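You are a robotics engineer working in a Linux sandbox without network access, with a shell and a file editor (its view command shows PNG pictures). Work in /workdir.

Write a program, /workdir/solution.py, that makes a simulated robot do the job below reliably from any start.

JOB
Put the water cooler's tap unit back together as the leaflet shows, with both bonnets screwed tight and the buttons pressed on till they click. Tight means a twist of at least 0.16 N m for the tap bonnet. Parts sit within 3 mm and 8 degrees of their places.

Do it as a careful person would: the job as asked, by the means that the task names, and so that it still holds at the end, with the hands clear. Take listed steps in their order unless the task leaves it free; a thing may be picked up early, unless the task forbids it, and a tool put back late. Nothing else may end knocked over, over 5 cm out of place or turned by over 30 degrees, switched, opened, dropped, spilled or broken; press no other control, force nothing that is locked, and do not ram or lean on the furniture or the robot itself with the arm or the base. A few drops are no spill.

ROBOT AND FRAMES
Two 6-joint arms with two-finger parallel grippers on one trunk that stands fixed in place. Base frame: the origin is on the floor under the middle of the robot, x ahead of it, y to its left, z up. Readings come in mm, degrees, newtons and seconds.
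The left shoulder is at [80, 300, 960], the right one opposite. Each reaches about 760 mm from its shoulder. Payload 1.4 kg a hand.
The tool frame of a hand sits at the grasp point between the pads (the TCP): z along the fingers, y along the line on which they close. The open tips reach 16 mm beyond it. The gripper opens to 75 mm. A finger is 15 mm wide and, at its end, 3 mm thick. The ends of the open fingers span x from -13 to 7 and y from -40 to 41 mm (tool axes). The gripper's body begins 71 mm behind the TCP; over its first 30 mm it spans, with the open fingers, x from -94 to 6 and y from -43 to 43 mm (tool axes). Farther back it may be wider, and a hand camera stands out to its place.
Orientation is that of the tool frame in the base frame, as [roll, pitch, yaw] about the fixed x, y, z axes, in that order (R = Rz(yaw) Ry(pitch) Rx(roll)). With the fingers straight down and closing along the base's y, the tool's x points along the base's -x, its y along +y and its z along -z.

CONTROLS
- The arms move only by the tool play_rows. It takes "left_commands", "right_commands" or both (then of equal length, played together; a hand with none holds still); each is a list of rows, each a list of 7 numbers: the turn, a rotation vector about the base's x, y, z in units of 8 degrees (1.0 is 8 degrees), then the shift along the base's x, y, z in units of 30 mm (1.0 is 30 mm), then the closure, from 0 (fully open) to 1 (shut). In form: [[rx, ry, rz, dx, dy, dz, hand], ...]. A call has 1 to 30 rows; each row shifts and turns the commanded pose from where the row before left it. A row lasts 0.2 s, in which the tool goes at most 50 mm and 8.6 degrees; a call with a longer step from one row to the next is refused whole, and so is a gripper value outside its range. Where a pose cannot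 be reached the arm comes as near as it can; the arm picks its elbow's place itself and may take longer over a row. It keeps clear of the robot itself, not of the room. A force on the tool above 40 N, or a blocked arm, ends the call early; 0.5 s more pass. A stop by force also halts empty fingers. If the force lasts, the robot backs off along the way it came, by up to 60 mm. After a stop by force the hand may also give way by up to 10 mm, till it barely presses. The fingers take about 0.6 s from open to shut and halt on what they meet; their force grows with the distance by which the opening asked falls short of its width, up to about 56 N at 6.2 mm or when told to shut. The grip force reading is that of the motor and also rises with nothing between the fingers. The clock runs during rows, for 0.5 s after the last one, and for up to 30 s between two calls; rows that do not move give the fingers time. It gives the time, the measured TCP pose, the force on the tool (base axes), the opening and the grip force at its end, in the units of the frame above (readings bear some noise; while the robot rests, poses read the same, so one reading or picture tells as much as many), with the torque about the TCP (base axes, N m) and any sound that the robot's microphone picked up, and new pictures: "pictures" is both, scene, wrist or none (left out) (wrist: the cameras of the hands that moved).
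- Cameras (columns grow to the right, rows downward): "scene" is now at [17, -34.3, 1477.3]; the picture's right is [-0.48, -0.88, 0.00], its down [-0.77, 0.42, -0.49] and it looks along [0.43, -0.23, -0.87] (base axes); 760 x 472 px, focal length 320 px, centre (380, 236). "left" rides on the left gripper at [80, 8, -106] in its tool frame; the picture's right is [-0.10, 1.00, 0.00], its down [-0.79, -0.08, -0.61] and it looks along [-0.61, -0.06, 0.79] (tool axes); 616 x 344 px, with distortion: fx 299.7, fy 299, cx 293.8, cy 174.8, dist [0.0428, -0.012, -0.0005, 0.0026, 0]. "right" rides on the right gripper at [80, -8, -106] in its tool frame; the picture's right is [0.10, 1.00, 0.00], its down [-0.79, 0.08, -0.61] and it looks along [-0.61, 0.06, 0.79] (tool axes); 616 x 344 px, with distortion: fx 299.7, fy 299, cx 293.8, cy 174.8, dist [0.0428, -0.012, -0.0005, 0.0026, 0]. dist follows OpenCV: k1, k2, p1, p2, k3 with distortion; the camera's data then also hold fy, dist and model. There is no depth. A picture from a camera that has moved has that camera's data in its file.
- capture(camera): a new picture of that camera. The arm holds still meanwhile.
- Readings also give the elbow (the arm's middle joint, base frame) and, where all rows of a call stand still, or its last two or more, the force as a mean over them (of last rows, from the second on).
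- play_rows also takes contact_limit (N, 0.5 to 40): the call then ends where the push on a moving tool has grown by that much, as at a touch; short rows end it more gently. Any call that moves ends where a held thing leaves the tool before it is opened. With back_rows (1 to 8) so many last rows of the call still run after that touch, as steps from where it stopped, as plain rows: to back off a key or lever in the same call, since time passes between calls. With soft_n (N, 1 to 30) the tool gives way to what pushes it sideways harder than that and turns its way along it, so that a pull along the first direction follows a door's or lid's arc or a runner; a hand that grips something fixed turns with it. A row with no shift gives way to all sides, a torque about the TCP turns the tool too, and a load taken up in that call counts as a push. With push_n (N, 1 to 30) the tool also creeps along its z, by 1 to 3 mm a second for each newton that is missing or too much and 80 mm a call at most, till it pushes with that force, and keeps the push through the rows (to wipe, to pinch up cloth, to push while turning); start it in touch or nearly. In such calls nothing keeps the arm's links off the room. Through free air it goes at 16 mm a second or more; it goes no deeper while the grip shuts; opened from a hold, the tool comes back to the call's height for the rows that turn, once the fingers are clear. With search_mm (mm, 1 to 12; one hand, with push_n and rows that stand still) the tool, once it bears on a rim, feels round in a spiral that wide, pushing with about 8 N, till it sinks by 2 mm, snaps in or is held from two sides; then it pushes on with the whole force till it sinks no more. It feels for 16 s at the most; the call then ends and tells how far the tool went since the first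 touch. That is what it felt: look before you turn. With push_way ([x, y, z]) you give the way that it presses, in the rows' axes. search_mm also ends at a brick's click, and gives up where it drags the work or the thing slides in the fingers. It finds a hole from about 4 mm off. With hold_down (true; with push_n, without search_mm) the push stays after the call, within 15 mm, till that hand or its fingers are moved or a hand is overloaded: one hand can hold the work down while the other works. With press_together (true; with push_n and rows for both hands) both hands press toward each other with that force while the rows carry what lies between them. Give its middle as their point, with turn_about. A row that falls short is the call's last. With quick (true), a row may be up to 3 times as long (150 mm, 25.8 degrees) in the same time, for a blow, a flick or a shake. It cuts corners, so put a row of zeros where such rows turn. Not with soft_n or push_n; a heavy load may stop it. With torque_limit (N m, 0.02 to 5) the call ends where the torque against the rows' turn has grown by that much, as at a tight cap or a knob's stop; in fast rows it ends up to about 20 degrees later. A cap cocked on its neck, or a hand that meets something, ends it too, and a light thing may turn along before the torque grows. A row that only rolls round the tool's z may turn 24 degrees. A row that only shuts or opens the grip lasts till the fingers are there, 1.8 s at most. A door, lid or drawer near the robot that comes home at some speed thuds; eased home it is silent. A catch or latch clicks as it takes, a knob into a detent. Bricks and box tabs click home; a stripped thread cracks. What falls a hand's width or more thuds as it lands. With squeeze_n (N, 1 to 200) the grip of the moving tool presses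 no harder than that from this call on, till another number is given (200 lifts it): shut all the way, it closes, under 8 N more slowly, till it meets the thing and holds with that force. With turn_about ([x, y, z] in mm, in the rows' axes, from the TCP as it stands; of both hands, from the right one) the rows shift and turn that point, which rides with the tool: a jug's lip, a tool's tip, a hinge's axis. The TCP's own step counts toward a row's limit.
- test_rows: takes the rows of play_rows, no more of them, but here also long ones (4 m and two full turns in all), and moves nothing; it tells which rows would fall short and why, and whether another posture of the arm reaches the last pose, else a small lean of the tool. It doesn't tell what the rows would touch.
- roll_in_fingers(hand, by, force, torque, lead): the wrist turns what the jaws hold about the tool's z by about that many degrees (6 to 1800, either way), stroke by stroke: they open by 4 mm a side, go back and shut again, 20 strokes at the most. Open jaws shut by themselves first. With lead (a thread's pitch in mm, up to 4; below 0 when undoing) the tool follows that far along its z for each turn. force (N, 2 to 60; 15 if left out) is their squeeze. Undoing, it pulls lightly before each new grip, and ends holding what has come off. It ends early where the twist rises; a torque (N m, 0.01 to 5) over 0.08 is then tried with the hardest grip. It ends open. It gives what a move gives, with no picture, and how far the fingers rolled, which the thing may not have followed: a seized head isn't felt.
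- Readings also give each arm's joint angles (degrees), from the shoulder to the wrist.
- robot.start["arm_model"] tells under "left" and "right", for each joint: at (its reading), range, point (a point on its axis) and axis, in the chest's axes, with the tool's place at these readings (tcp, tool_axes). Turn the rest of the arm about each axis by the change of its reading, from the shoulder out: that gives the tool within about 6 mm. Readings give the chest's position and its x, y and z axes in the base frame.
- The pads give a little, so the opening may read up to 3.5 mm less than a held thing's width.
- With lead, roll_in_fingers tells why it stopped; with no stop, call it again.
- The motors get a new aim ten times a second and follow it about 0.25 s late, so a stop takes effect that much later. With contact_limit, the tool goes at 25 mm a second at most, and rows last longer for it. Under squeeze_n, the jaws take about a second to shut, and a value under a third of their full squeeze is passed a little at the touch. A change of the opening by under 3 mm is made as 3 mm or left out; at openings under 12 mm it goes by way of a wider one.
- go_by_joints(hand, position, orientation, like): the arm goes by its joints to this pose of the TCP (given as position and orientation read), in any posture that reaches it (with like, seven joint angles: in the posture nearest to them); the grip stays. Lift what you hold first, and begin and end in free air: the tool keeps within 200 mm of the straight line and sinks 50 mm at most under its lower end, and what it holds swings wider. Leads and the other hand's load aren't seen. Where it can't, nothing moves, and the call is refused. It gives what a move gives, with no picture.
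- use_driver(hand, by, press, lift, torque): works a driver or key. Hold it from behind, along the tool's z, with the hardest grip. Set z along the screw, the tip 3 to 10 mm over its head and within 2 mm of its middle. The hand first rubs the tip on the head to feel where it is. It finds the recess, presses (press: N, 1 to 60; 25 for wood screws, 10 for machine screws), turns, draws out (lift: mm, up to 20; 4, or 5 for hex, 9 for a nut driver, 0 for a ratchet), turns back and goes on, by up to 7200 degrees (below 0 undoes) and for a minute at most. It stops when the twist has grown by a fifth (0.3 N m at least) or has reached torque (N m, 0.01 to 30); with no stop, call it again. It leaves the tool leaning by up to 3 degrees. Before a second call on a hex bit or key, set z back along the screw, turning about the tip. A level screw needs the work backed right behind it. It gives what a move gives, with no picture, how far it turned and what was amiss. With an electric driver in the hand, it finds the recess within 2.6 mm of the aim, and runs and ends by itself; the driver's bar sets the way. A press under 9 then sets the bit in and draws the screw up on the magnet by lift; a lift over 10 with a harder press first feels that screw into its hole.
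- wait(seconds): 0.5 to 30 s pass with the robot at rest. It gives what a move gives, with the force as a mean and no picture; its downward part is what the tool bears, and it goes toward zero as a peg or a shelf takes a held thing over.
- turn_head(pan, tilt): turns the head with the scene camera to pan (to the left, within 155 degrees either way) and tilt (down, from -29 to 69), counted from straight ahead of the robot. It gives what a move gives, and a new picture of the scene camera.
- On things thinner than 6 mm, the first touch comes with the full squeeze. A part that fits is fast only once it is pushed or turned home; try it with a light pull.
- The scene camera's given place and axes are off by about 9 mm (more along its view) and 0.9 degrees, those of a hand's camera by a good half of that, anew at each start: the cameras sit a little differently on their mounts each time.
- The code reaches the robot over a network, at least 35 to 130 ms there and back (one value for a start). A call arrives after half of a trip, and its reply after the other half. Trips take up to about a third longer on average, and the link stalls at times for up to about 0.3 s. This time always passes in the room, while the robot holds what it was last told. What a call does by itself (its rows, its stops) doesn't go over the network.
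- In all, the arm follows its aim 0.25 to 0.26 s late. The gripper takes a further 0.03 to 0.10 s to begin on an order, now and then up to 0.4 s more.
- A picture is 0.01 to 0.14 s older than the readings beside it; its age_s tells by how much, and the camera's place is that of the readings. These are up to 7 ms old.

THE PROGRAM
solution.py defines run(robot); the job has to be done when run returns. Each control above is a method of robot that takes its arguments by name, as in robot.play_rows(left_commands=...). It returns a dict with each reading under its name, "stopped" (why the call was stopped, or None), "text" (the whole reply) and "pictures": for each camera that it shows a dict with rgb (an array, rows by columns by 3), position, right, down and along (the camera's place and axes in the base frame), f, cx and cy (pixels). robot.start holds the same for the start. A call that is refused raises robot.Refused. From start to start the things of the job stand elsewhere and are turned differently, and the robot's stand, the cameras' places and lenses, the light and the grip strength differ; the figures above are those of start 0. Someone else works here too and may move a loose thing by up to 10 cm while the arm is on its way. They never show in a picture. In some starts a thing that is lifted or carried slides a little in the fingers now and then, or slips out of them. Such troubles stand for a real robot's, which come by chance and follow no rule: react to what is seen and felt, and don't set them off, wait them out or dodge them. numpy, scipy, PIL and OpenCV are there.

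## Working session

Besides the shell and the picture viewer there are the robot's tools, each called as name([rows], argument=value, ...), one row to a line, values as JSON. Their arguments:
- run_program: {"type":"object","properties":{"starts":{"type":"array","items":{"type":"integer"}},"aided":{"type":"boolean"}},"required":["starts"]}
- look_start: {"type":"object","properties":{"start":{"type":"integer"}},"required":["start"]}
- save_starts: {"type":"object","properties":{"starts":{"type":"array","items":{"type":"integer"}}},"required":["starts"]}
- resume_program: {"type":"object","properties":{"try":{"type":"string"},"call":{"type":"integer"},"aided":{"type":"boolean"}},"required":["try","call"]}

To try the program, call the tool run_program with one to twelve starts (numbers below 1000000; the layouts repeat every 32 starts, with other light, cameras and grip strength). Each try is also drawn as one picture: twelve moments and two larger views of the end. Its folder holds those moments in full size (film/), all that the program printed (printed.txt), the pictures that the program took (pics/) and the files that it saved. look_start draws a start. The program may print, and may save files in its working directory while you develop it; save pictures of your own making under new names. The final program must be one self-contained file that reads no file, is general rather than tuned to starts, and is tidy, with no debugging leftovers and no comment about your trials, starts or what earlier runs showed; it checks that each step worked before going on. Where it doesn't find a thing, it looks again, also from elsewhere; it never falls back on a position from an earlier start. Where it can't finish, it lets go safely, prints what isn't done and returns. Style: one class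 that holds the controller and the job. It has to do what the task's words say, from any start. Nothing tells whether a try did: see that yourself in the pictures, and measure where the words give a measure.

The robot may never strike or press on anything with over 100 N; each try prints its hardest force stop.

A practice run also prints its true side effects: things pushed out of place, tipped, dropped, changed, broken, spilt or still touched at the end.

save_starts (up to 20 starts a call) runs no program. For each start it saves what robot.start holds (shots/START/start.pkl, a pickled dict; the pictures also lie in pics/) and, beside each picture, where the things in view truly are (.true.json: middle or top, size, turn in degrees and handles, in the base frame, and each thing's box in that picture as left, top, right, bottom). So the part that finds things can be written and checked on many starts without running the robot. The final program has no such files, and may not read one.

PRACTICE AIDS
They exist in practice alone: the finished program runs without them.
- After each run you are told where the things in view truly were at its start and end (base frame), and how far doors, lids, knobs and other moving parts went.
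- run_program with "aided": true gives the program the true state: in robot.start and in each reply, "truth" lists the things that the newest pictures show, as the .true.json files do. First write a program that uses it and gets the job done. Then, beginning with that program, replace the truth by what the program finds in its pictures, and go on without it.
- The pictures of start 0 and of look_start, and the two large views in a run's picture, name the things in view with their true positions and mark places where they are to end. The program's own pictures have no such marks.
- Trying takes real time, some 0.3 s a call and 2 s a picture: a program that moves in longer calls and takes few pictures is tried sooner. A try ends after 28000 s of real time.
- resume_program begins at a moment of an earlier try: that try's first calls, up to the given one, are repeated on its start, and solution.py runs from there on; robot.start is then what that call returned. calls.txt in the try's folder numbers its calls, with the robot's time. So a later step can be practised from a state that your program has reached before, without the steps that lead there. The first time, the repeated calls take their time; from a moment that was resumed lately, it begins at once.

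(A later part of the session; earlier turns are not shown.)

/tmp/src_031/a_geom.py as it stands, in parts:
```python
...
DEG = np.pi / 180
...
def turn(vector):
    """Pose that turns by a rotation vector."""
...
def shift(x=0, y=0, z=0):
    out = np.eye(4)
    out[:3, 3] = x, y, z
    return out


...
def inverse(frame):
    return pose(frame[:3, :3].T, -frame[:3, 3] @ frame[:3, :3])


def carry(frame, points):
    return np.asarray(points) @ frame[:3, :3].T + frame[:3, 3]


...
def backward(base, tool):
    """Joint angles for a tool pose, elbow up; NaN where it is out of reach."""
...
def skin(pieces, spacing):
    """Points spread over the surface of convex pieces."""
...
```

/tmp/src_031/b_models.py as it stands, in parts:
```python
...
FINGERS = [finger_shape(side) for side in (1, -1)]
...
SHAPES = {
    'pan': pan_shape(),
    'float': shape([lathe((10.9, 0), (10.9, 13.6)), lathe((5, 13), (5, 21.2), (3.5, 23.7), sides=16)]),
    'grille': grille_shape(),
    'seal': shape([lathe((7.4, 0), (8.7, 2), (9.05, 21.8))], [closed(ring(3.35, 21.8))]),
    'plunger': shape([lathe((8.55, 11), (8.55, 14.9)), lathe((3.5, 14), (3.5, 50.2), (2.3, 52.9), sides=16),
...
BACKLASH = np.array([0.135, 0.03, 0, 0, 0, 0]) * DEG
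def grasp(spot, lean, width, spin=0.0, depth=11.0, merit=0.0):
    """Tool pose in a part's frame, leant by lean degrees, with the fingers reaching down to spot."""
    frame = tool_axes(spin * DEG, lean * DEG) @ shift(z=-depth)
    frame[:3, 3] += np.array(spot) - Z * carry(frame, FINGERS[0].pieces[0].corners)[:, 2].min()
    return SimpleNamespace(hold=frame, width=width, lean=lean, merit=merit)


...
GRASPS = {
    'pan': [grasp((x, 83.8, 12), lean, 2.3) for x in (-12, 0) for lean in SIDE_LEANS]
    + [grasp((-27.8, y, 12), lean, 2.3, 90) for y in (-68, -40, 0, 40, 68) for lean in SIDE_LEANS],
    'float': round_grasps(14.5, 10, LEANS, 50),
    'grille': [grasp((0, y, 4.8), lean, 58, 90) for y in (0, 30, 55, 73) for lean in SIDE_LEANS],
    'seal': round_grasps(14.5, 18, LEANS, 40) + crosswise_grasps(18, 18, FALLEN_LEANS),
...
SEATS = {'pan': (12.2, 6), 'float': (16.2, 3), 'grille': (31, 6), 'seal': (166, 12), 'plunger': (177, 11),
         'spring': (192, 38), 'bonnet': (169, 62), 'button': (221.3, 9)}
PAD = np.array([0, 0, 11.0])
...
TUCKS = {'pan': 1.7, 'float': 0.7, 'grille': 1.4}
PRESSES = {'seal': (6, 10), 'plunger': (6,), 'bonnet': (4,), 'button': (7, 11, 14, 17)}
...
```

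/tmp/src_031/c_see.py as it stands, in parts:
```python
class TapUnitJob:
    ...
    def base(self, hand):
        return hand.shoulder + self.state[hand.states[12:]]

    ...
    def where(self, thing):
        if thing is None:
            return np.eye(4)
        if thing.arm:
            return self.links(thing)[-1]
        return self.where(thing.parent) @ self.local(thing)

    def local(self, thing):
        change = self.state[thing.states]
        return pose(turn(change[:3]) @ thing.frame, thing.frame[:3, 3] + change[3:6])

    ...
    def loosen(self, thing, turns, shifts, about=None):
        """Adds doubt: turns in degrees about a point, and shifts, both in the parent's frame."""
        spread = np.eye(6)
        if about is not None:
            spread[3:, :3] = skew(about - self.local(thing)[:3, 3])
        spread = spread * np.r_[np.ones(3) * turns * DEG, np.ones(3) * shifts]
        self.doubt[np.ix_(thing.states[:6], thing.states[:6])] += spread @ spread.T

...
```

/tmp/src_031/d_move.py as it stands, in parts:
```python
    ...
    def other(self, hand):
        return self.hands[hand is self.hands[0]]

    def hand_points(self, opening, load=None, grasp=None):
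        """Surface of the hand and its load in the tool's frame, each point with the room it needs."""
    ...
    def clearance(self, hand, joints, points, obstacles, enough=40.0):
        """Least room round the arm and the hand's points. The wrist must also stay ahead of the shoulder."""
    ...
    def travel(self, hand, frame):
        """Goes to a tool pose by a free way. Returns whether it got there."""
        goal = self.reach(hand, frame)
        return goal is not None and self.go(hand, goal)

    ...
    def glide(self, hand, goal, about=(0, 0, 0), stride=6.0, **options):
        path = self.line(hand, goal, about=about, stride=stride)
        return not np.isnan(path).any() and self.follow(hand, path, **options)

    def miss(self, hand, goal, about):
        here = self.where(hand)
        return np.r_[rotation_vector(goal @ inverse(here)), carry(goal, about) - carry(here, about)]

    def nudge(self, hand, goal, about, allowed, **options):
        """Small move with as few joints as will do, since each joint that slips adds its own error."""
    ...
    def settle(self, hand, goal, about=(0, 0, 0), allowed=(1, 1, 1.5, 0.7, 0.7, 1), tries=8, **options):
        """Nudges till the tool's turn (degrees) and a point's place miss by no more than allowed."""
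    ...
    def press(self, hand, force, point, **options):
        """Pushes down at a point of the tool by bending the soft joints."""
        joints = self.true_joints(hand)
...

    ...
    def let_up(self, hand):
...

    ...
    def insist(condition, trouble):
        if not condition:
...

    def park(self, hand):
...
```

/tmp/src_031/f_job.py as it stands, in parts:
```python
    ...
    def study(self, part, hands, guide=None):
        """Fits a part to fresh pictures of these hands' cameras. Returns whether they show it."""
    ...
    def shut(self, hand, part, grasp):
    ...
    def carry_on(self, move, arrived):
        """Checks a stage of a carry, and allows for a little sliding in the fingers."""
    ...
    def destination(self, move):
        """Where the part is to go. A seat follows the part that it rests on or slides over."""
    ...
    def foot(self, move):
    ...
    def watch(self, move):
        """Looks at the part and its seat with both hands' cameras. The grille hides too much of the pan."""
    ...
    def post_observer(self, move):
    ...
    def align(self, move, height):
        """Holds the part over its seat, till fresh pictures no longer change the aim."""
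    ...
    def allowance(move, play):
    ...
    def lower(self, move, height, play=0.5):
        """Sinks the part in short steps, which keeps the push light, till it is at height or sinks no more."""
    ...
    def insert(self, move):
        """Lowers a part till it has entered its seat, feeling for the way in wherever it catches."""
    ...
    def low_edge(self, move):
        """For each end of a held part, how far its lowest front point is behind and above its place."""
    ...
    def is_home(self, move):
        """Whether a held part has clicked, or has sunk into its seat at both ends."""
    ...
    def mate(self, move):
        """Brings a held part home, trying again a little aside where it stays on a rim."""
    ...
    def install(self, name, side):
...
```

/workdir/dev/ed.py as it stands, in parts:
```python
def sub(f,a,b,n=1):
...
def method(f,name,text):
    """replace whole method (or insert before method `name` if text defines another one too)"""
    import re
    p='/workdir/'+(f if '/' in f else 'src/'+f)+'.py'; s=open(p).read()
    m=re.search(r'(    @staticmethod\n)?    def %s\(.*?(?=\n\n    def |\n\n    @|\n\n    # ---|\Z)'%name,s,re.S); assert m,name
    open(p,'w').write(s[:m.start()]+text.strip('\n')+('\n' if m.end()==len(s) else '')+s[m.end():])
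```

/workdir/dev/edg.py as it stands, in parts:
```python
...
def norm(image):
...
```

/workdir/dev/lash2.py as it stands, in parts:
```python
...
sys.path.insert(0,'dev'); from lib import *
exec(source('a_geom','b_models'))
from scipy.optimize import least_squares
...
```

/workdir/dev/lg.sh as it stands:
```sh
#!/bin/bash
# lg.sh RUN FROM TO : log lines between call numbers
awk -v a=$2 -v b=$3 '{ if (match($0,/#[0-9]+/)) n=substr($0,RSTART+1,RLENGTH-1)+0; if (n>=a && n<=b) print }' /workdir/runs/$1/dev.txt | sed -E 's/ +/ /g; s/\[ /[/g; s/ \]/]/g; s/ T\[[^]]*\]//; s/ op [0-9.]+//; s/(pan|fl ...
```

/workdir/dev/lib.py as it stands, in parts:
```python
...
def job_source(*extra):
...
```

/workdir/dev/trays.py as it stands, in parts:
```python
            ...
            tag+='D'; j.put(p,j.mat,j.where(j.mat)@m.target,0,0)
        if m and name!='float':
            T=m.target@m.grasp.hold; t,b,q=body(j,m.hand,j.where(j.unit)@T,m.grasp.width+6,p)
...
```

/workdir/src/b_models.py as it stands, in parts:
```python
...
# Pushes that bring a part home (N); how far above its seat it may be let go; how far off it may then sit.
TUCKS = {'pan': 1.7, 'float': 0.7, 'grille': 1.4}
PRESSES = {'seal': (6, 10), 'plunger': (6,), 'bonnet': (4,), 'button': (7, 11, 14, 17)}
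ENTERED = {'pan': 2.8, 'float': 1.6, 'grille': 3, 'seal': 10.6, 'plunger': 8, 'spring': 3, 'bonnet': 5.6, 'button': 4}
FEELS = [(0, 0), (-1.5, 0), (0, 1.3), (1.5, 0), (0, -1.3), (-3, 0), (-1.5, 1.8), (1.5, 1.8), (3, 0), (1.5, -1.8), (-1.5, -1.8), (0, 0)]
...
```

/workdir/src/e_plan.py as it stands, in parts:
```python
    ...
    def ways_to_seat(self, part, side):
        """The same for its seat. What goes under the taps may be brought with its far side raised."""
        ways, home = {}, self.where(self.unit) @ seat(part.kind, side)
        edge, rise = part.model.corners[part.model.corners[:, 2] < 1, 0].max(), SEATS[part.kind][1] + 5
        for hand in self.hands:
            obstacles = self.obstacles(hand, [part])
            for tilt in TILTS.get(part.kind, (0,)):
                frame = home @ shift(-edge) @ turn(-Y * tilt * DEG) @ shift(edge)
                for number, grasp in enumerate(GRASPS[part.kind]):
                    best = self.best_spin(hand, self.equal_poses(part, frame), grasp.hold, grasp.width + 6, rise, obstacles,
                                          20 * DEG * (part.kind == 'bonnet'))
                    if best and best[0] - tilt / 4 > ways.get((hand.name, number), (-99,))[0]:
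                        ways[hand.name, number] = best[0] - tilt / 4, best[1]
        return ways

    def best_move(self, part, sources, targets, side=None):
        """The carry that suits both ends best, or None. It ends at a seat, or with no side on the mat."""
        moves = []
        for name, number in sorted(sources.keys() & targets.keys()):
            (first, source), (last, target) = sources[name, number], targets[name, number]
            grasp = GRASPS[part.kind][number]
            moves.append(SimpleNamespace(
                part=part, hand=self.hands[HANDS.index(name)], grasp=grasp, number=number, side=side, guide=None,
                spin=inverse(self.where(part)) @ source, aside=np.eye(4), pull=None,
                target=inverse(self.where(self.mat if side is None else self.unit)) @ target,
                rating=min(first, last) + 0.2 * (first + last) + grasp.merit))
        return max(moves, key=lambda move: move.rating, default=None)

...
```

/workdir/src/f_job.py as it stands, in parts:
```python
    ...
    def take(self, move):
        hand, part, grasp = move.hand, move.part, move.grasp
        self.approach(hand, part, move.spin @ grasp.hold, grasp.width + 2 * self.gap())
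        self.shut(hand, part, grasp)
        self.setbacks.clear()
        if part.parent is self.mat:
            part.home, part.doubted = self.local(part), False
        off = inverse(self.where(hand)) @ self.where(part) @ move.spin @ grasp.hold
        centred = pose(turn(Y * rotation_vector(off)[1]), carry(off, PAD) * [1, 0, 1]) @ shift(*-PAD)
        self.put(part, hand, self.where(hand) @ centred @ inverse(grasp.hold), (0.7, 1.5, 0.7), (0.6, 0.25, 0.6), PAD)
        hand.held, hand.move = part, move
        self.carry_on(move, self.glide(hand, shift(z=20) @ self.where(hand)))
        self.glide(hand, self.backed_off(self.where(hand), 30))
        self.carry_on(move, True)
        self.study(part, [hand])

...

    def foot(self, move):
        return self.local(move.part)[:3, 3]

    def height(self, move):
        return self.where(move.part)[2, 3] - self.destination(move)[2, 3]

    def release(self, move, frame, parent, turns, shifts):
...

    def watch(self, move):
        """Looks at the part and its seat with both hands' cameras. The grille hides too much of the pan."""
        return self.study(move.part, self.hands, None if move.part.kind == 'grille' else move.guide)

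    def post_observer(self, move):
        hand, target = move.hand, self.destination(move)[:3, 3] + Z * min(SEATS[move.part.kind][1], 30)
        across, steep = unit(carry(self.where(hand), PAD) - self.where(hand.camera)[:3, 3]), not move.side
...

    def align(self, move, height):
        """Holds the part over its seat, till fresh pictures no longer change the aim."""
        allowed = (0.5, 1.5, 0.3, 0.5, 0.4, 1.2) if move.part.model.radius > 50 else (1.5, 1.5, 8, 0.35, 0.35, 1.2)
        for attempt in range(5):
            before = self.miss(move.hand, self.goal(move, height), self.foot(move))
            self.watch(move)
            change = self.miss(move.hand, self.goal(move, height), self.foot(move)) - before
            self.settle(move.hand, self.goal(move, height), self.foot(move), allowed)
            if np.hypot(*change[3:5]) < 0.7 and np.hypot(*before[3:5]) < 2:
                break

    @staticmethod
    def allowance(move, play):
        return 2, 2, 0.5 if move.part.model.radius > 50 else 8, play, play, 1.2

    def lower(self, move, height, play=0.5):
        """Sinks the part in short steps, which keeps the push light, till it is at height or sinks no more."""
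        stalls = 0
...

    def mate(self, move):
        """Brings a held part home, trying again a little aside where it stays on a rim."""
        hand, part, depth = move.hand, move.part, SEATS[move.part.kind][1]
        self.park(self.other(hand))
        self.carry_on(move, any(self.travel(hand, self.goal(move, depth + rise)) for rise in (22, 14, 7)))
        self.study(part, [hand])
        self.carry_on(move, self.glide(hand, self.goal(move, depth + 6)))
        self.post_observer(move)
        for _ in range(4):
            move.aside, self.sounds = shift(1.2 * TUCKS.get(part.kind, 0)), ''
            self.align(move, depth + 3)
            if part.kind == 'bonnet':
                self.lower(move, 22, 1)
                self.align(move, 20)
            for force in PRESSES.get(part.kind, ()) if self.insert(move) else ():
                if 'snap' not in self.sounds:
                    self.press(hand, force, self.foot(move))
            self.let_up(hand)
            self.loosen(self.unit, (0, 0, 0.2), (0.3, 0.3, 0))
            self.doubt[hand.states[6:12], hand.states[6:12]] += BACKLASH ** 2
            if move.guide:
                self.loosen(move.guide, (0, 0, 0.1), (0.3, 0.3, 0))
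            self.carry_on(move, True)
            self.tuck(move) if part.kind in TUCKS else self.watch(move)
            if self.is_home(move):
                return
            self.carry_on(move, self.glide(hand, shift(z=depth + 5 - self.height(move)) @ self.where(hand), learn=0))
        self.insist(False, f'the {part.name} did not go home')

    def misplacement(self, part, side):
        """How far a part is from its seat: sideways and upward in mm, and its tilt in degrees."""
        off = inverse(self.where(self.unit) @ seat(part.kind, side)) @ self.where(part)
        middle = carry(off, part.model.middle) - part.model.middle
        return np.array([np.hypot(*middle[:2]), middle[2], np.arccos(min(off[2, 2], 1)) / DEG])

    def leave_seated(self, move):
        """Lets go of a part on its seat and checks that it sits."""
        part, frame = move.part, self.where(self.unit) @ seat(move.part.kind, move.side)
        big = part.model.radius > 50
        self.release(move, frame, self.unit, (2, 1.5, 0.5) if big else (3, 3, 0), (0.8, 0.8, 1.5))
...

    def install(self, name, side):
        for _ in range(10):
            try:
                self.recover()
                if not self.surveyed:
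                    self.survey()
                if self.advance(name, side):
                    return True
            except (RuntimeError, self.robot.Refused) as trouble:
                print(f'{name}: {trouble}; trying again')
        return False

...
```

```bash
cd /workdir && cat dev/ed.py && cat > /tmp/e1.py <<'E'
import sys; sys.path.insert(0,'dev'); from ed import *
sub('b_models',"TUCKS = {'pan': 1.7, 'float': 0.7, 'grille': 1.4}\n","""TUCKS = {'pan': 1.7, 'float': 0.7, 'grille': 1.4}
ENTRIES = {'pan': (3, 3, 0), 'float': (0.8, 0, 0), 'grille': (1.4, 2.6, 1.2)}
""")
sub('e_plan',"spin=inverse(self.where(part)) @ source, aside=np.eye(4), pull=None,","spin=inverse(self.where(part)) @ source, aside=np.eye(4), toe=np.zeros(3), end=0, pull=None,")
method('f_job','foot','''    def foot(self, move):
        """The point of a held part that leads the way, in the tool's frame."""
        return carry(self.local(move.part), move.toe)
''')
method('f_job','height','''    def height(self, move):
        return carry(self.where(move.part) - self.destination(move), move.toe)[2]
''')
method('f_job','watch','''    def watch(self, move):
        """Looks at the part and its seat with both hands' cameras. The grille hides too much of the pan."""
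        if move.end and move.hand.held:
            self.loosen(move.part, (0.3, 2, 0.3), (3, 0.3, 3), PAD)
        return self.study(move.part, self.hands, None if move.part.kind == 'grille' else move.guide)
''')
method('f_job','align','''    def align(self, move, height):
        """Holds the part over its seat, till fresh pictures no longer change the aim."""
        allowed = (0.7, 1.5, 0.4, 0.8, 0.8, 1.2) if move.end else (1.5, 1.5, 8, 0.35, 0.35, 1.2)
        start = self.local(self.unit)
        for _ in range(5):
            before = self.miss(move.hand, self.goal(move, height), self.foot(move))
            self.watch(move)
            self.insist(self.unit_shift(start) < 5, f'the hand with the {move.part.name} pushes the unit')
            change = self.miss(move.hand, self.goal(move, height), self.foot(move)) - before
            self.settle(move.hand, self.goal(move, height), self.foot(move), allowed)
            if np.hypot(*change[3:5]) < (1.2 if move.end else 0.7) and np.hypot(*before[3:5]) < 2:
                break

    def unit_shift(self, start):
        """How far either end of the unit has slid from an earlier pose on the mat."""
        return np.linalg.norm(carry(self.local(self.unit) - start, [-80 * Y, 80 * Y]), axis=1).max()
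''')
sub('f_job',"return 2, 2, 0.5 if move.part.model.radius > 50 else 8, play, play, 1.2","return (1, 2, 0.5, 2 * play, 2 * play, 1.2) if move.end else (2, 2, 8, play, play, 1.2)")
method('f_job','tuck','''    @staticmethod
    def choose_corner(move):
        """Lets a long part lead with its front corner at the hand's end."""
        along = carry(move.target @ move.grasp.hold, PAD)[1]
        move.end = np.sign(along) if abs(along) > 10 else move.hand.side
        sole = move.part.model.corners[move.part.model.corners[:, 2] < 1].max(0)
        move.toe = sole * [-1, move.end, 0] * np.sign(move.target[1, 1])

    @staticmethod
    def aim(move, back, inward, roll, yaw):
        """Aims the leading point back and inward of its place, with the other end raised and swung back (degrees)."""
        toe = carry(move.target, move.toe)
        move.aside = shift(*toe + [back, -move.end * inward, 0]) @ turn(move.end * np.array([-roll, 0, yaw]) * DEG) @ shift(*-toe)

    def slot_in(self, move):
        """Sinks a long part by one corner, slides that to the end wall and then lets the other end down."""
        back, _, floor = ENTRIES[move.part.kind]
        self.lower(move, floor)
        for roll in (3, -0.3):
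            self.aim(move, back, -2.8, roll, 0.5)
            goal = self.goal(move, max(self.height(move) - 1.5, floor - 1))
            self.nudge(move.hand, goal, self.foot(move), self.allowance(move, 0.5), learn=0)
            self.settle(move.hand, goal, self.foot(move), (0.5, 2, 0.6, 1.2, 1.6, 1.6), 2, learn=0)

    def tuck(self, move):
        """Draws a tilted tray part forward till its low edge is at the rim, so that it falls in squarely."""
        allowed = (0.6, 2, 0.3, 0.5, 1.2, 1.2) if move.end else (2, 2, 8, 0.5, 0.5, 1)
        if move.end:
            self.watch(move)
        for pull in (1, 2):
            self.aim(move, -pull * TUCKS[move.part.kind], -1.6, -0.2, 0)
            height = max(self.height(move) - 1, ENTRIES[move.part.kind][2] + 0.5)
            self.settle(move.hand, self.goal(move, height), self.foot(move), allowed, 2, learn=0)
            self.watch(move)
            if self.low_edge(move)[:, 0].max() < 0.7:
                break
''')
method('f_job','mate','''    def mate(self, move):
        """Brings a held part home, trying again where it stays on a rim."""
        hand, part, depth = move.hand, move.part, SEATS[move.part.kind][1]
        if part.model.radius > 50:
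            self.choose_corner(move)
        self.aim(move, *ENTRIES.get(part.kind, (0, 0))[:2], 3, 0.5)
        self.park(self.other(hand))
        self.carry_on(move, any(self.travel(hand, self.goal(move, depth + rise)) for rise in (22, 14, 7)))
        self.study(part, [hand])
        self.carry_on(move, self.glide(hand, self.goal(move, depth + 6)))
        self.post_observer(move)
        self.setbacks.append(self.goal(move, 0))
        start, entry = self.local(self.unit), move.aside
        for _ in range(4):
            move.aside, self.sounds = entry, ''
            self.align(move, depth + 3)
            if part.kind == 'bonnet':
                self.lower(move, 22, 1)
                self.align(move, 20)
            if move.end:
                self.slot_in(move)
            elif self.insert(move):
                for force in PRESSES.get(part.kind, ()):
                    if 'snap' not in self.sounds:
                        self.press(hand, force, self.foot(move))
            self.let_up(hand)
            self.loosen(self.unit, (0, 0, 0.2), (0.3, 0.3, 0))
            self.doubt[hand.states[6:12], hand.states[6:12]] += BACKLASH ** 2
            if move.guide:
                self.loosen(move.guide, (0, 0, 0.1), (0.3, 0.3, 0))
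            self.carry_on(move, True)
            self.tuck(move) if part.kind in TUCKS else self.watch(move)
            if self.is_home(move):
                self.setbacks.clear()
                return
            self.carry_on(move, self.glide(hand, shift(z=depth + 5 - self.height(move)) @ self.where(hand), learn=0))
            self.insist(self.unit_shift(start) < 10, f'the {part.name} drags the unit')
        self.insist(False, f'the {part.name} did not go home')
''')
E
python3 /tmp/e1.py && grep -n "setbacks" src/*.py
```

```text
def sub(f,a,b,n=1):
    p='/workdir/'+(f if '/' in f else 'src/'+f)+'.py'; s=open(p).read()
    assert s.count(a)>=1,('NOT FOUND',f,a[:70]); assert n==0 or s.count(a)==n,('COUNT',s.count(a),f,a[:70])
    open(p,'w').write(s.replace(a,b))
def method(f,name,text):
    """replace whole method (or insert before method `name` if text defines another one too)"""
    import re
    p='/workdir/'+(f if '/' in f else 'src/'+f)+'.py'; s=open(p).read()
    m=re.search(r'(    @staticmethod\n)?    def %s\(.*?(?=\n\n    def |\n\n    @|\n\n    # ---|\Z)'%name,s,re.S); assert m,name
    open(p,'w').write(s[:m.start()]+text.strip('\n')+('\n' if m.end()==len(s) else '')+s[m.end():])
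src/e_plan.py:17:        failed = sum(np.abs(frame - tried)[:3, :3].max() < 0.2 and np.linalg.norm(frame - tried) < 25 for tried in self.setbacks)
src/f_job.py:168:                self.setbacks.append(goal(0))
src/f_job.py:188:        self.setbacks.clear()
src/f_job.py:394:        self.setbacks.append(self.goal(move, 0))
src/f_job.py:416:                self.setbacks.clear()
src/f_job.py:576:        self.robot, self.placed, self.surveyed, self.leeway, self.setbacks = robot, {}, False, 0, []
```

```bash
cd /workdir && export OMP_NUM_THREADS=1 OPENBLAS_NUM_THREADS=1 && cat > /tmp/e2.py <<'E'
import sys; sys.path.insert(0,'dev'); from ed import *
sub('f_job',"return (1, 2, 0.5, 2 * play, 2 * play, 1.2) if move.end else (2, 2, 8, play, play, 1.2)","return (1, 2, 0.5, play, play, 1.2) if move.part.model.radius > 50 else (2, 2, 8, play, play, 1.2)")
sub('f_job',"self.lower(move, floor)\n","self.lower(move, floor, 1)\n")
sub('f_job',"self.nudge(move.hand, goal, self.foot(move), self.allowance(move, 0.5), learn=0)\n            self.settle","self.nudge(move.hand, goal, self.foot(move), self.allowance(move, 1), learn=0)\n            self.settle")
sub('f_job',"""        self.shut(hand, part, grasp)
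        self.setbacks.clear()
""","""        self.shut(hand, part, grasp)
        self.setbacks.pop()
""")
sub('f_job',"""            if self.is_home(move):
                self.setbacks.clear()
                return
""","""            if self.is_home(move):
                return
""")
sub('f_job',"""    def install(self, name, side):
""","""    def install(self, name, side):
        self.setbacks.clear()
""")
sub('e_plan',"""                    if best and best[0] - tilt / 4 > ways.get((hand.name, number), (-99,))[0]:
                        ways[hand.name, number] = best[0] - tilt / 4, best[1]
        return ways
""","""                    if best and tilt and self.body_room(hand, best[1] @ grasp.hold, grasp.width + 6, obstacles) < 8:
                        continue
                    if best and best[0] - tilt / 4 > ways.get((hand.name, number), (-99,))[0]:
                        ways[hand.name, number] = best[0] - tilt / 4, best[1]
        return ways

    def body_room(self, hand, frame, opening, obstacles):
        points = self.hand_points(opening)
        return self.clearance(hand, backward(self.base(hand), frame), points[points[:, 3] > 0], obstacles, 14)
""")
E
python3 /tmp/e2.py && sed -i "s/if m and name!='float':/if m:/" dev/trays.py && python3 dev/trays.py 10,13,22,25,26,28,29,5,7,17,19,0,2 0 | sed -E 's/ q3 [0-9]+ q5 -?[0-9]+//g'; python3 dev/trays.py 10,10,13,26 3 | sed -E 's/ q3 [0-9]+ q5 -?[0-9]+//g'
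```

```text
10 [394, -20] pa r r19 at[-32, 68] z[2, 0] t14 body 12.9 | fl l r18 at[-5, 0] z[8, -3] t13 body 8.3 | grL r r15 at[-4, -73] z[3, 3] t18 body 14.4 |
13 [394, 30] pa l r16 at[-31, 68] z[2, -3] t10 body 20.5 | fl l r16 at[-7, 0] z[7, -4] t17 body 8.0 | gr r r10 at[-4, -73] z[3, 6] t18 body 12.7 |
22 [394, -20] pa r r18 at[-34, 40] z[2, 7] t18 body 15.9 | flD l r16 at[-7, 0] z[8, -2] t17 body 9.1 | gr r r13 at[-4, -73] z[3, 6] t18 body 12.7 |
25 [544, 30] pa l r20 at[-17, 84] z[9, 0] t14 body 15.3 | fl l r18 at[-5, 0] z[8, -3] t13 body 8.3 | gr r r11 at[-4, -55] z[3, 3] t18 body 10.1 |
26 [394, -20] paD r r19 at[-32, 68] z[2, 0] t14 body 12.9 | fl l r18 at[-5, 0] z[8, -3] t13 body 8.3 | gr r r14 at[-3, -73] z[2, 7] t14 body 11.0 |
28 [394, 30] pa r r17 at[-34, 0] z[2, 8] t18 body 12.2 | fl l r18 at[-5, 0] z[8, -3] t13 body 8.3 | grD l r15 at[-4, 73] z[3, -6] t18 body 12.7 |
29 [494, 80] pa l r19 at[-31, 68] z[2, -3] t10 body 20.5 | fl r r16 at[-5, 0] z[9, -1] t13 body 8.4 | gr r r10 at[-4, -73] z[3, 6] t18 body 12.7 |
5 [394, -20] pa r r18 at[-34, -68] z[2, 7] t18 body 17.5 | fl l r18 at[-5, 0] z[8, -3] t13 body 8.3 | gr r r15 at[-3, -73] z[2, 7] t14 body 11.0 |
7 [394, -20] paD r r18 at[-33, -68] z[1, 8] t14 body 16.8 | fl r r16 at[-5, 0] z[9, -1] t13 body 8.4 | gr r r14 at[-4, -73] z[3, 6] t18 body 12.7 |
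17 [394, -20] paD r r19 at[-32, 68] z[2, 0] t14 body 12.9 | fl l r18 at[-5, 0] z[8, -3] t13 body 8.3 | gr r r14 at[-4, -73] z[3, 6] t18 body 12.7 |
19 [394, -20] pa r r19 at[-32, 68] z[2, 0] t14 body 12.9 | fl l r18 at[-5, 0] z[8, -3] t13 body 8.3 | gr r r14 at[-4, -73] z[3, 6] t18 body 12.7 |
0 [594, -120] pa l r20 at[-17, 84] z[9, 0] t14 body 15.3 | fl r r18 at[-5, 0] z[9, -1] t13 body 8.4 | gr r r17 at[-4, -73] z[3, 3] t18 body 14.4 |
2 [592, -20] pa l r20 at[-17, 84] z[9, 0] t14 body 15.3 | fl r r17 at[-5, 0] z[9, -1] t13 body 8.4 | gr r r14 at[-6, -73] z[4, 3] t23 body 15.5 |
10 [394, -20] pa r r19 at[-32, 68] z[2, 0] t14 body 12.9 | fl l r18 at[-5, 0] z[8, -3] t13 body 8.3 | grL r r15 at[-4, -73] z[3, 3] t18 body 14.4 |
10 [394, -20] pa r r19 at[-32, 68] z[2, 0] t14 body 12.9 | fl l r18 at[-5, 0] z[8, -3] t13 body 8.3 | grL r r15 at[-4, -73] z[3, 3] t18 body 14.4 |
13 [394, 30] paD r r18 at[-34, 40] z[2, 7] t18 body 15.9 | fl l r16 at[-7, 0] z[7, -4] t17 body 8.0 | gr r r10 at[-4, -73] z[3, 6] t18 body 12.7 |
26 [394, -20] paD r r19 at[-32, 68] z[2, 0] t14 body 12.9 | fl l r18 at[-5, 0] z[8, -3] t13 body 8.3 | gr r r15 at[-3, -73] z[2, 7] t14 body 11.0 |
```

```bash
cd /workdir && bash dev/lg.sh 031_start68 518 700 170 | grep -vE "nudge|settle" | head -40; echo; grep -n "TROUB" runs/031_start64/dev.txt | head -20
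```

```text
 > tuck #518
 #522 L un83 gr82 R un81 gr99 @right [-2. 1.1 43.4] ax[-17.5 0.8] y179.9 d[-0.5 0.1 -0.3] t18
 NOTHOME grille behind [0.6 0.5] above [3.6 5.8] @unit [-1.4 0.7 12.] ax[0. 0.] y-0.3 d[-1.5 -0.3 -0.3] t0
 #525 L un82 gr87 R un81 gr99 @right [-1.7 0.8 48.3] ax[-17.5 0.9] y179.8 d[-0.2 -0.1 0.6] t18
 #535 L un80 gr85 R un81 gr99 @right [0. 1.5 50.6] ax[-17.7 0.9] y179.8 d[-0.5 0.6 -0.1] t18
 #545 L un84 gr90 R un80 gr99 @right [-2.2 1. 46.9] ax[-17.5 1.] y180.0 d[-0.7 0.1 0.2] t18
 #555 L un85 gr88 R un82 gr99 @right [-2.2 1. 46.9] ax[-17.3 1.] y179.7 d[-0.7 0. 0.2] t18
 #565 L un89 gr88 R un81 gr99 @right [-2.5 0.6 49.] ax[-16.8 1.2] y179.6 d[-0.9 -0.3 0.3] t17
 > feel #577
 > tuck #580
 #584 L un84 gr89 R un76 gr98 @right [-2.1 1.1 42.9] ax[-18.1 0.] y179.4 d[-0.6 0.1 0.2] t18
 #588 L un83 gr91 R un73 un86 gr99 @right [-2. 1.5 43.3] ax[-18. 0.1] y178.9 d[-0.6 -0.2 0.6] t18
 NOTHOME grille behind [1.6 -0.4] above [4.7 4.] @unit [-1.4 0.7 12.] ax[0. 0.] y-0.3 d[-2.5 0. -0.3] t0
 #591 L un76 gr86 R un84 gr99 @right [-1.1 2.6 50.4] ax[-18.4 -0.1] y178.9 d[-0.1 -0.2 0.6] t19
 #601 L un80 gr88 R un79 gr98 @right [-0.9 1.9 48.5] ax[-19.3 0.6] y-180.0 d[-0.9 0. 0.7] t20
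 #610 L un83 gr87 R un80 gr99 @right [-2. 0.9 47.9] ax[-18.9 0.8] y179.6 d[-1. 0. 0.2] t19
 #620 L un82 gr85 R un72 un76 gr99 @right [-2.5 0.5 46.8] ax[-19.1 0.9] y180.0 d[-0.5 -0.4 0.1] t20
 #630 L un84 gr87 R un85 gr99 @right [-1.9 0.4 47.4] ax[-19.2 1.] y179.9 d[-0.8 0.5 0.6] t20
 > feel #643
 > tuck #652
 #656 L un88 gr87 R un82 gr99 @right [-4.7 0.6 45.1] ax[-19.3 -0.5] y179.3 d[-0.4 0.5 0.4] t20
 NOTHOME grille behind [-1.5 -2.2] above [6.6 4.6] @unit [-1.4 0.7 12.] ax[0. 0.] y-0.3 d[-1.6 -0.2 -0.3] t0
 TROUBLE #657 the grille did not go home
 > lay_down #658
 !#661 stopped in row 16 (right hand): the held thing left the tool; the commanded pose is now the measured one
 travel right False [431.7 -200.3 810.9] 0s
 TROUBLE #661 the grille slipped out
 > hunt #661
 locate 4 grille [(3.3, [483.0, -110.0, 744.0]), (2.7, [709.0, 291.0, 744.0])]
 confirm True ['0.99', '0.99'] @mat [-112.5 -92.6 9.] ax[0. 0.] y-176.1 d[7.8 -2.2 -5.5] t13
 TROUBLE #673 found no way to grasp the grille and seat it
 TROUBLE #673 found no way to grasp the grille and seat it
 TROUBLE #673 found no way to grasp the grille and seat it
 TROUBLE #673 found no way to grasp the grille and seat it
 TROUBLE #673 found no way to grasp the grille and seat it
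 TROUBLE #673 found no way to grasp the grille and seat it
 TROUBLE #673 found no way to grasp the grille and seat it
 FAILED grille 0

209:  TROUBLE #426 the plunger slipped out
221:  TROUBLE #454 the fingers missed the plunger
225:  TROUBLE #461 the plunger has moved
230: TROUBLE #475 found no way to grasp the plunger and seat it
231: TROUBLE #475 found no way to grasp the plunger and seat it
232: TROUBLE #475 found no way to grasp the plunger and seat it
233: TROUBLE #475 found no way to grasp the plunger and seat it
234: TROUBLE #475 found no way to grasp the plunger and seat it
235: TROUBLE #475 found no way to grasp the plunger and seat it
236: TROUBLE #475 found no way to grasp the plunger and seat it
```

```bash
cd /workdir && grep -l "left the tool\|slipped" runs/*/dev.txt; grep -h -B3 "left the tool" runs/0{25,26,27,28,29,31}*/dev.txt | cut -c1-150 | head -30; sed -n 196,232p runs/031_start64/dev.txt | cut -c1-170; cat runs/031_start64/printed.txt | tail -20
```

```text
runs/027_start58/dev.txt
runs/031_start64/dev.txt
runs/031_start68/dev.txt
  settle 5 [ 0.1  0.1  0.1 -0.2  0.2 -0.4] 
  #1489 L un89 bl65 bl83  blue button@left [  8.2 256.   49.7] ax[-0.6 -0.6] y-12.3 d[ 1.5 -0.4 -1. ] t1
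 > mate #1489
  !#1490 stopped in row 9 (left hand): the held thing left the tool; the commanded pose is now the measured one
--
  settle 5 [-0.6  0.9  0.8 -0.1  0.8  0.4] 
  #424 R un99 pl91  plunger@right [-97.3 268.9  41.7] ax[0.7 0.7] y39.3 d[-1.  -1.   0.2] t0
 > mate #424
  !#425 heard: thud | stopped in row 9 (right hand): the held thing left the tool; the commanded pose is now the measured one
--
  NOTHOME grille behind [-1.5 -2.2] above [6.6 4.6] pan@unit [-1.4  0.7 12. ] ax[0. 0.] y-0.3 d[-1.6 -0.2 -0.3] t0
  TROUBLE #657 the grille did not go home
 > lay_down #658
  !#661 stopped in row 16 (right hand): the held thing left the tool; the commanded pose is now the measured one
 CHECKPOINT plunger-1 call 402 t 644.7 cpu 60
 PLAN plunger -1 right grasp 6 lean 48 rating 23.7 to [  0.  -52.1 177. ] [0. 0. 1.] 1s
 > take #404
  #408 R un99 pl99  plunger@mat [-87.7 277.6   0.1] ax[0. 0.] y-0.5 d[ 0.3 -0.6  0.5] t0
  settle 1 [ 0.5  0.2  0.6 -0.6 -1.1 -1.1] 
  #411 R un99 pl94  plunger@mat [-87.8 277.5   0.1] ax[0. 0.] y-0.6 d[ 0.2 -0.7  0.5] t0
  settle 1 [0.2 0.  0.1 0.1 0.6 1. ] 
  #414 R un99 pl97  plunger@mat [-87.9 277.6   0.1] ax[0. 0.] y-0.1 d[ 0.  -0.6  0.5] t0
  settle 5 [-0.6  0.9  0.8 -0.1  0.8  0.4] 
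  #424 R un99 pl91  plunger@right [-97.3 268.9  41.7] ax[0.7 0.7] y39.3 d[-1.  -1.   0.2] t0
 > mate #424
  !#425 heard: thud | stopped in row 9 (right hand): the held thing left the tool; the commanded pose is now the measured one
  travel right False [ 584.4 -174.8  997.4] 0s
  TROUBLE #426 the plunger slipped out
 > hunt #426
  locate 4 plunger [(1.1, [526.0, 99.0, 747.0]), (0.6, [495.0, 257.0, 747.0])]
  confirm True ['0.94', '0.94', '0.92', '0.91', '0.55', '0.43'] plunger@mat [-63.3 248.7  10.6] ax[ -7.  -56.3] y82.9 d[ 0.3 -0.3 -0.1] t98
 PLAN plunger None left grasp 16 lean -115 rating 14.5 to [-161.5  138.5   10.6] [-0.7 -0.7 -0.1] 5s
 > take #440
  #444 L un99 pl93  plunger@mat [-63.7 248.4  10.6] ax[ -6.9 -56.3] y83.0 d[ 0.1 -0.6 -0.1] t98
  settle 1 [ 0.3  0.3  0.3 -0.2 -0.6  1.1] 
  #447 L un99 pl96  plunger@mat [-63.8 248.2  10.6] ax[ -6.8 -56.3] y83.1 d[ 0.  -0.8 -0.1] t98
  settle 1 [ 0.3  0.  -0.2 -0.7 -0.4 -1.1] 
  #450 L un99 pl77  plunger@mat [-64.5 248.   10.6] ax[ -6.7 -56.3] y83.2 d[ 0.3 -1.1 -0.1] t98
  settle 1 [ 0.8 -0.4  0.4  0.3 -0.5 -0.1] 
  TROUBLE #454 the fingers missed the plunger
 PLAN plunger None left grasp 15 lean -90 rating 11.0 to [-161.5  101.5   10.6] [-0.7  0.7 -0.1] 5s
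 > take #457
  #461 L un99 pl19 pl49 UNSEEN plunger@mat [-64.5 248.   10.6] ax[ -6.7 -56.3] y83.2 d[ -3.6   3.9 -78.1] t125
  TROUBLE #461 the plunger has moved
 > hunt #461
  !#465 heard: thud
  locate 4 plunger [(0.9, [682.0, -365.0, 766.0]), (0.6, [607.0, -497.0, 747.0])]
  confirm True ['0.79', '0.69', '0.48', '0.45', '0.40', '0.39'] plunger@mat [  75.3 -218.    10.5] ax[  8.  -56.2] y98.1 d[  79.  -298.  -196.1] t0
 TROUBLE #475 found no way to grasp the plunger and seat it
 TROUBLE #475 found no way to grasp the plunger and seat it
 TROUBLE #475 found no way to grasp the plunger and seat it
plunger: the plunger slipped out; trying again
plunger: the fingers missed the plunger; trying again
plunger: the plunger has moved; trying again
plunger: found no way to grasp the plunger and seat it; trying again
plunger: found no way to grasp the plunger and seat it; trying again
plunger: found no way to grasp the plunger and seat it; trying again
plunger: found no way to grasp the plunger and seat it; trying again
plunger: found no way to grasp the plunger and seat it; trying again
plunger: found no way to grasp the plunger and seat it; trying again
plunger: found no way to grasp the plunger and seat it; trying again
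Not done: plunger, spring, spring, bonnet, bonnet, blue button, grey button
calls 475 cpu 110
```

```bash
cd /workdir && grep -h "confirm" runs/02[5-9]*/dev.txt runs/03*/dev.txt | sed -E "s/ +/ /g; s/ax\[[^]]*\]//; s/'//g" | grep -v bonnet | cut -c1-150 | head -30; grep -h "confirm" runs/02[5-9]*/dev.txt runs/03*/dev.txt | grep bonnet | sed -E "s/ +/ /g; s/'//g" | awk '{print $2,$3,$4,$5}' | tr '\n' ';'; echo; for k in pa fl gr se pl sp bo bl; do echo -n "$k: "; grep -h "@mat" runs/02[7-9]*/dev.txt runs/031*/dev.txt | grep -E "^ +#" | grep -oE " $k[0-9]{2} +[a-z ]+@mat" | grep -oE "[0-9]{2}" | sort -n | awk '{a[NR]=$1} END{print NR, a[int(NR*.05)+1],a[int(NR*.25)+1],a[int(NR*.5)+1],a[int(NR*.75)+1]}'; done
```

```text
 confirm True [0.93, 0.93, 0.93] plunger@mat [-220.9 -223.5 -0. ]  y0.3 d[0.7 0.2 0.4] t0
 confirm True [1.00, 1.00, 1.00] float@mat [-188.3 -243.7 0. ]  y-0.6 d[-1.3 1.7 -0.1] t0
 confirm True [1.00, 1.00] grille@mat [-158.1 -104.8 10. ]  y-0.1 d[-1. 1.8 -0.5] t0
 confirm True [0.90, 0.90, 0.90] plunger@mat [ 82.8 -214.6 0. ]  y3.4 d[-0.6 1.6 0.5] t0
 confirm True [0.99, 0.99, 0.99] float@mat [-188.4 -243.8 0. ]  y0.2 d[-1.3 1.7 -0.1] t0
 confirm True [0.99, 0.99] grille@mat [-158.1 -104.7 10. ]  y-0.1 d[-1. 2. -0.5] t0
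 confirm True [0.87, 0.87, 0.87] plunger@mat [ 82.8 -214.7 -0. ]  y0.2 d[-0.6 1.6 0.4] t0
 confirm True [0.99, 0.99, 0.97, 0.48, 0.47, 0.43] float@mat [-213.4 -294. 0. ]  y-0.4 d[ 0. 1.5 -0.1] t0
 confirm True [0.99, 0.99, 0.98, 0.96, 0.57, 0.51] blue button@mat [-10.8 270.8 -0. ]  y0.6 d[0.8 1. 0.3] t0
 confirm True [0.77, 0.77, 0.71] spring@mat [ 77.6 -175.6 0.2]  y-0.7 d[ 0.1 -1.2 0.7] t0
 confirm True [0.99, 0.99, 0.99, 0.78, 0.73, 0.68] blue button@mat [134.1 265.2 -0. ]  y-2.1 d[ 0.1 -0.8 0.3] t0
 confirm True [0.98, 0.98, 0.98, 0.83, 0.72, 0.60] grey button@mat [ 70.7 -234.8 0. ]  y1.5 d[ 0. -1.7 0.4] t0
 confirm True [0.94, 0.94, 0.92, 0.91, 0.55, 0.43] plunger@mat [-63.3 248.7 10.6]  y82.9 d[ 0.3 -0.3 -0.1] t98
 confirm True [0.79, 0.69, 0.48, 0.45, 0.40, 0.39] plunger@mat [ 75.3 -218. 10.5]  y98.1 d[ 79. -298. -196.1] t0
 confirm True [0.74, 0.74, 0.74] spring@mat [ 77.8 -175.7 0.2]  y-1.8 d[ 0.1 -1.2 0.8] t0
 confirm True [0.81, 0.81, 0.81, 0.78, 0.62, 0.61] spring@mat [-68.5 201.5 0.2]  y-1.3 d[-1.1 2.1 0.7] t0
 confirm True [0.99, 0.99] grille@mat [-112.5 -92.6 9. ]  y-176.1 d[ 7.8 -2.2 -5.5] t13
 confirm False [0.44, 0.34, 0.32] plunger@mat [ -27. -187.5 0. ]  y0.0 d[-35.9 0.8 0.5] t0
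 confirm False [0.24, 0.12, 0.09] plunger@mat [-175.3 385.2 0. ]  y0.0 d[-286.3 150.8 0.5] t0
 confirm False [0.42, 0.33, 0.29, 0.26, 0.24, 0.21] plunger@mat [-226.1 58.6 0. ]  y0.0 d[-235.2 247.1 0.5] t0
 confirm False [0.44, 0.42, 0.37, 0.35, 0.28, 0.25] plunger@mat [-255.5 -410.1 10.6]  y180.0 d[-238.4 -221.8 -19.1] t0
 confirm False [0.40, 0.40, 0.37, 0.36, 0.34, 0.34] plunger@mat [-229.3 -388.1 10.6]  y90.0 d[-238.4 -226. -19.1] t0
 confirm False [0.44, 0.44, 0.42, 0.41, 0.39, 0.38] plunger@mat [-254.5 28. 10.6]  y-150.0 d[-240.9 229.4 -19.1] t0
 confirm False [0.56, 0.56, 0.55, 0.53, 0.34, 0.33] plunger@mat [-238.8 418. 10.6]  y180.0 d[-323.8 183.5 -19.1] t0
 confirm False [0.77, 0.77, 0.77, 0.57, 0.52, 0.48] plunger@mat [109.9 234.3 0. ]  y-1.7 d[-1.2 -0.2 0.5] t0
 confirm False [0.46, 0.46, 0.44, 0.37, 0.33, 0.29] plunger@mat [-201.5 388.1 10.6]  y180.0 d[-286.6 153.7 -19.1] t0
 confirm False [0.47, 0.40, 0.40, 0.39, 0.38, 0.33] plunger@mat [-225.6 395.3 10.6]  y-120.0 d[-323.9 183.7 -19.1] t0
 confirm True [0.72, 0.67, 0.42, 0.41, 0.37, 0.35] plunger@mat [-128.5 401.4 10.6]  y-1.4 d[-266.2 167.9 -19.1] t0
True [0.89, 0.89, 0.89,;False [0.55, 0.55, 0.55,;False [0.66, 0.64, 0.64,;False [0.57, 0.57, 0.48,;True [0.71, 0.71, 0.71,;True [0.97, 0.97, 0.96,;True [0.83, 0.83, 0.75,;True [1.00, 1.00, 1.00,;True [0.89, 0.89, 0.89,;True [0.86, 0.86, 0.86,;True [0.83, 0.83, 0.82,;True [0.96, 0.96, 0.95,;True [0.87, 0.87, 0.86,;True [0.99, 0.99, 0.99,;True [0.99, 0.99, 0.99,;True [0.85, 0.85, 0.84,;True [0.99, 0.99, 0.99,;True [0.89, 0.89, 0.89,;True [0.94, 0.94, 0.93,;True [0.99, 0.99, 0.99,;True [0.99, 0.99, 0.99,;True [0.92, 0.92, 0.89,;True [0.92, 0.92, 0.92,;True [0.83, 0.83, 0.82,;True [0.86, 0.86, 0.84,;True [0.86, 0.86, 0.84,;True [0.82, 0.81, 0.77,;True [0.93, 0.93,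 0.91,;True [0.94, 0.94, 0.72,;True [0.83, 0.83, 0.82,;True [0.99, 0.99, 0.99,;True [0.86, 0.86, 0.85,;True [0.80, 0.80, 0.79,;True [0.96, 0.96, 0.96,;True [0.82, 0.82, 0.81,;True [0.77, 0.76, 0.75,;True [0.89, 0.89, 0.89,;True [0.93, 0.93, 0.86,;True [0.85, 0.85, 0.85,;True [0.99, 0.99, 0.99,;True [0.89, 0.89, 0.89,;True [0.80, 0.76, 0.73,;True [0.99, 0.99, 0.99,;True [0.99, 0.99, 0.99,;
pa: 49 53 62 72 81
fl: 27 87 93 95 98
gr: 46 84 97 99 99
se: 36 85 90 93 95
pl: 39 87 93 94 97
sp: 35 60 69 75 80
bo: 77 68 77 84 90
bl: 41 75 83 90 95
```

```bash
cd /workdir && export OMP_NUM_THREADS=1 && sed -n 140,260p src/a_geom.py && cat > dev/selfgrip.py <<'E'
"""widest width of the part between the fingers for each grasp"""
import sys
sys.path.insert(0,'/workdir/dev'); from lib import *
exec(job_source())
F=skin(FINGERS[0].pieces,1.5)
for kind in ('float','seal','plunger','spring','bonnet','button'):
    S=skin(SHAPES[kind].pieces,1); out=[]
    for g in GRASPS[kind]:
        P=carry(inverse(g.hold),S); P[:,1]=np.abs(P[:,1])
        from scipy.spatial import cKDTree
        res=[]
        for slop in (0.8,3):
            near=cKDTree(F[:,[0,2]]).query_ball_point(P[:,[0,2]],slop)
            res.append(2*max([p[1]-F[n,1].min() for p,n in zip(P,near) if n],default=0))
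        out.append('%d:%.0f/%.0f'%(g.lean,*res))
    print(kind,GRASPS[kind][0].width,*out)
E
python3 dev/selfgrip.py
```

```text
            points.append([x[i] + corner * (np.cos(angle) + 1 - 2 * i),
                           y[j] + corner * (np.sin(angle) + 1 - 2 * j), z])
    return np.array(points, float)


def block(x, y, z, corner=0.0):
    return np.vstack([oblong(x, y, level, corner) for level in z])


def soft_block(x, y, z, radius):
    """Corners of a box whose edges are all rounded."""
    levels = []
    for angle in np.linspace(0, np.pi / 2, 4):
        inset, rise = radius * (1 - np.cos(angle)), radius * (1 - np.sin(angle))
        levels.append(block((x[0] + inset, x[1] - inset), (y[0] + inset, y[1] - inset),
                            (z[0] + rise, z[1] - rise), radius - inset + 0.01))
    return np.vstack(levels)


def closed(line):
    return np.vstack([line, line[:1]])


def convex(corners):
    hull, middle = ConvexHull(corners), (corners.min(0) + corners.max(0)) / 2
    return SimpleNamespace(corners=corners, hull=hull, planes=np.unique(hull.equations.round(4), axis=0),
                           middle=middle, radius=np.linalg.norm(corners - middle, axis=1).max())


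def shape(solids, lines=(), blanks=(), walls=None):
    """Model of convex solids, which show edges, marked lines, and blanks, which show none.

    A hollow thing gives the walls that really take up room and hide other things.
    """
    pieces, ends, faces, first = [convex(corners) for corners in [*solids, *blanks]], [], [], 0
    for piece in pieces[:len(solids)]:
        planes = piece.hull.equations
        for k, near in enumerate(piece.hull.neighbors.T):
            real = (near > np.arange(len(near))) & ((planes * planes[near])[:, :3].sum(1) < 0.9999)
            ends.append(np.delete(piece.hull.simplices, k, axis=1)[real] + first)
            faces.append(np.stack([planes[real], planes[near[real]]], axis=1))
        first += len(piece.corners)
    for line in lines:
        ends.append(np.arange(len(line) - 1)[:, None] + [first, first + 1])
        faces.append(np.tile([0, 0, 0, 1.0], (len(line) - 1, 2, 1)))
        first += len(line)
    corners, faces = np.vstack([*solids, *lines, *blanks]), np.vstack(faces)
    middle = (corners.min(0) + corners.max(0)) / 2
    return SimpleNamespace(pieces=pieces, walls=[convex(wall) for wall in walls] if walls else pieces,
                           corners=corners, ends=np.vstack(ends), faces=faces, middle=middle,
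                           sharp=(faces[:, 0, :3] * faces[:, 1, :3]).sum(1) < 0.65,
                           radius=np.linalg.norm(corners - middle, axis=1).max())


def skin(pieces, spacing):
    """Points spread over the surface of convex pieces."""
    points = []
    for piece in pieces:
        for a, b, c in piece.corners[piece.hull.simplices]:
            count = int(2 * max(np.linalg.norm([a - b, b - c, c - a], axis=1)) / spacing) + 1
            u, v = np.mgrid[:count + 1, :count + 1].reshape(2, -1, 1) / count
            points.append((a + u * (b - a) + v * (c - a))[(u + v)[:, 0] < 1.001])
    points = np.vstack(points)
    points = points[np.argsort(-np.linalg.norm(points - points.mean(0), axis=1))]
    return points[np.unique(np.floor(points / spacing).astype(int), axis=0, return_index=True)[1]]


def bounds(frame, corners):
    """Obstacle round the corners: its inverse pose, half sizes and the radius of its upright edges."""
    middle, half = (corners.min(0) + corners.max(0)) / 2, np.ptp(corners, axis=0) / 2
    is_round = np.linalg.norm((corners - middle)[:, :2], axis=1).max() < 1.05 * half[:2].min()
    return np.r_[inverse(frame @ shift(*middle))[:3].ravel(), half, half[:2].min() * is_round]


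def distances(obstacles, points):
    """Signed distance from each obstacle to each point."""
    back, corner = obstacles[:, :12].reshape(-1, 3, 4), obstacles[:, 15:]
    x, y, z = (np.abs(back[..., :3] @ points.T + back[..., 3:]) - obstacles[:, 12:15, None]).swapaxes(0, 1)
    x, y = x + corner, y + corner
    flat = np.hypot(x.clip(0), y.clip(0)) + np.maximum(x, y).clip(max=0) - corner
    return np.hypot(flat.clip(0), z.clip(0)) + np.maximum(flat, z).clip(max=0)


def hidden(pieces, eye, points, margin):
    """Which points the pieces, grown by margin, hide from the eye."""
    out, rays = np.zeros(len(points), bool), eye - points
    length = np.maximum((rays ** 2).sum(1), 1e-9)
    for piece in pieces:
        along = np.clip(((piece.middle - points) * rays).sum(1) / length, 0, 1)
        miss = np.linalg.norm(points + along[:, None] * rays - piece.middle, axis=1)
        near = np.flatnonzero((miss < piece.radius + margin) & ~out)
        if len(near):
            height = points[near] @ piece.planes[:, :3].T + piece.planes[:, 3] - margin
            rate = rays[near] @ piece.planes[:, :3].T
            crossing = -height / np.where(np.abs(rate) < 1e-9, 1e-9, rate)
            enter = np.where(rate <= -1e-9, crossing, 0).max(1).clip(0)
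            leave = np.where(rate <= -1e-9, 1, crossing).min(1).clip(max=1)
            out[near] = enter < leave
    return out


# ---------------------------------------------------------------- pictures

def camera_pose(picture):
    axes = np.array([picture['right'], picture['down'], picture['along']], float).T
    return pose(Rotation.from_matrix(axes).as_matrix(), picture['position'])


def lens_of(picture):
    return SimpleNamespace(focal=np.array([picture['f'], picture.get('fy', picture['f'])]),
                           centre=np.array([picture['cx'], picture['cy']]),
                           dist=np.array(picture.get('dist', np.zeros(5)), float),
                           size=np.array(picture['rgb'].shape[1::-1]))


def bend_rays(lens, flat):
    x, y = flat.T
    k1, k2, p1, p2, k3 = lens.dist
    r2 = np.minimum(x * x + y * y, 2.5)
    radial = 1 + r2 * (k1 + r2 * (k2 + r2 * k3))
    return np.column_stack([x * radial + 2 * p1 * x * y + p2 * (r2 + 2 * x * x),
float 10 -20:10/22 0:10/22 15:10/22 25:10/22 35:10/22 42:10/22 48:10/22 53:10/22
seal 18 -20:18/18 0:18/18 15:18/18 25:18/18 35:18/18 42:18/18 48:18/18 53:18/18 65:18/18 90:18/18 115:18/18 140:18/18 -50:18/18 -70:18/18 -90:18/18 -115:18/18
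plunger 7 -20:7/7 0:7/7 15:7/7 25:7/7 35:7/7 42:7/7 48:7/7 53:7/7 65:7/7 65:7/7 90:7/7 115:7/7 140:14/16 -50:7/7 -70:7/7 -90:8/16 -115:17/17
spring 12.7 -20:13/13 0:13/13 15:13/13 25:13/13 35:13/13 42:13/13 48:13/13 53:13/13 65:13/13 90:13/13 115:13/13 140:13/13 -50:13/13 -70:13/13 -90:13/13 -115:13/13
bonnet 34.6 40:35/35 50:35/35 60:35/35 70:35/35 80:35/35 90:35/35 100:35/35 110:35/35 120:35/35 130:35/35 140:35/35 -140:35/35 -130:35/35 -120:35/35 -110:35/35 -100:35/35 -90:35/35 -80:35/35 -70:35/35 -60:35/35 -50:35/35 -40:35/35 0:46/46 0:46/46 0:46/46 0:46/46
button 25.6 -20:26/26 0:26/26 15:26/26 25:26/26 35:26/26 42:26/26 48:26/26 53:26/26 56:26/26 65:26/26 90:26/26 115:26/26 140:26/26 -50:26/26 -70:26/26 -90:26/26 -115:26/26
```

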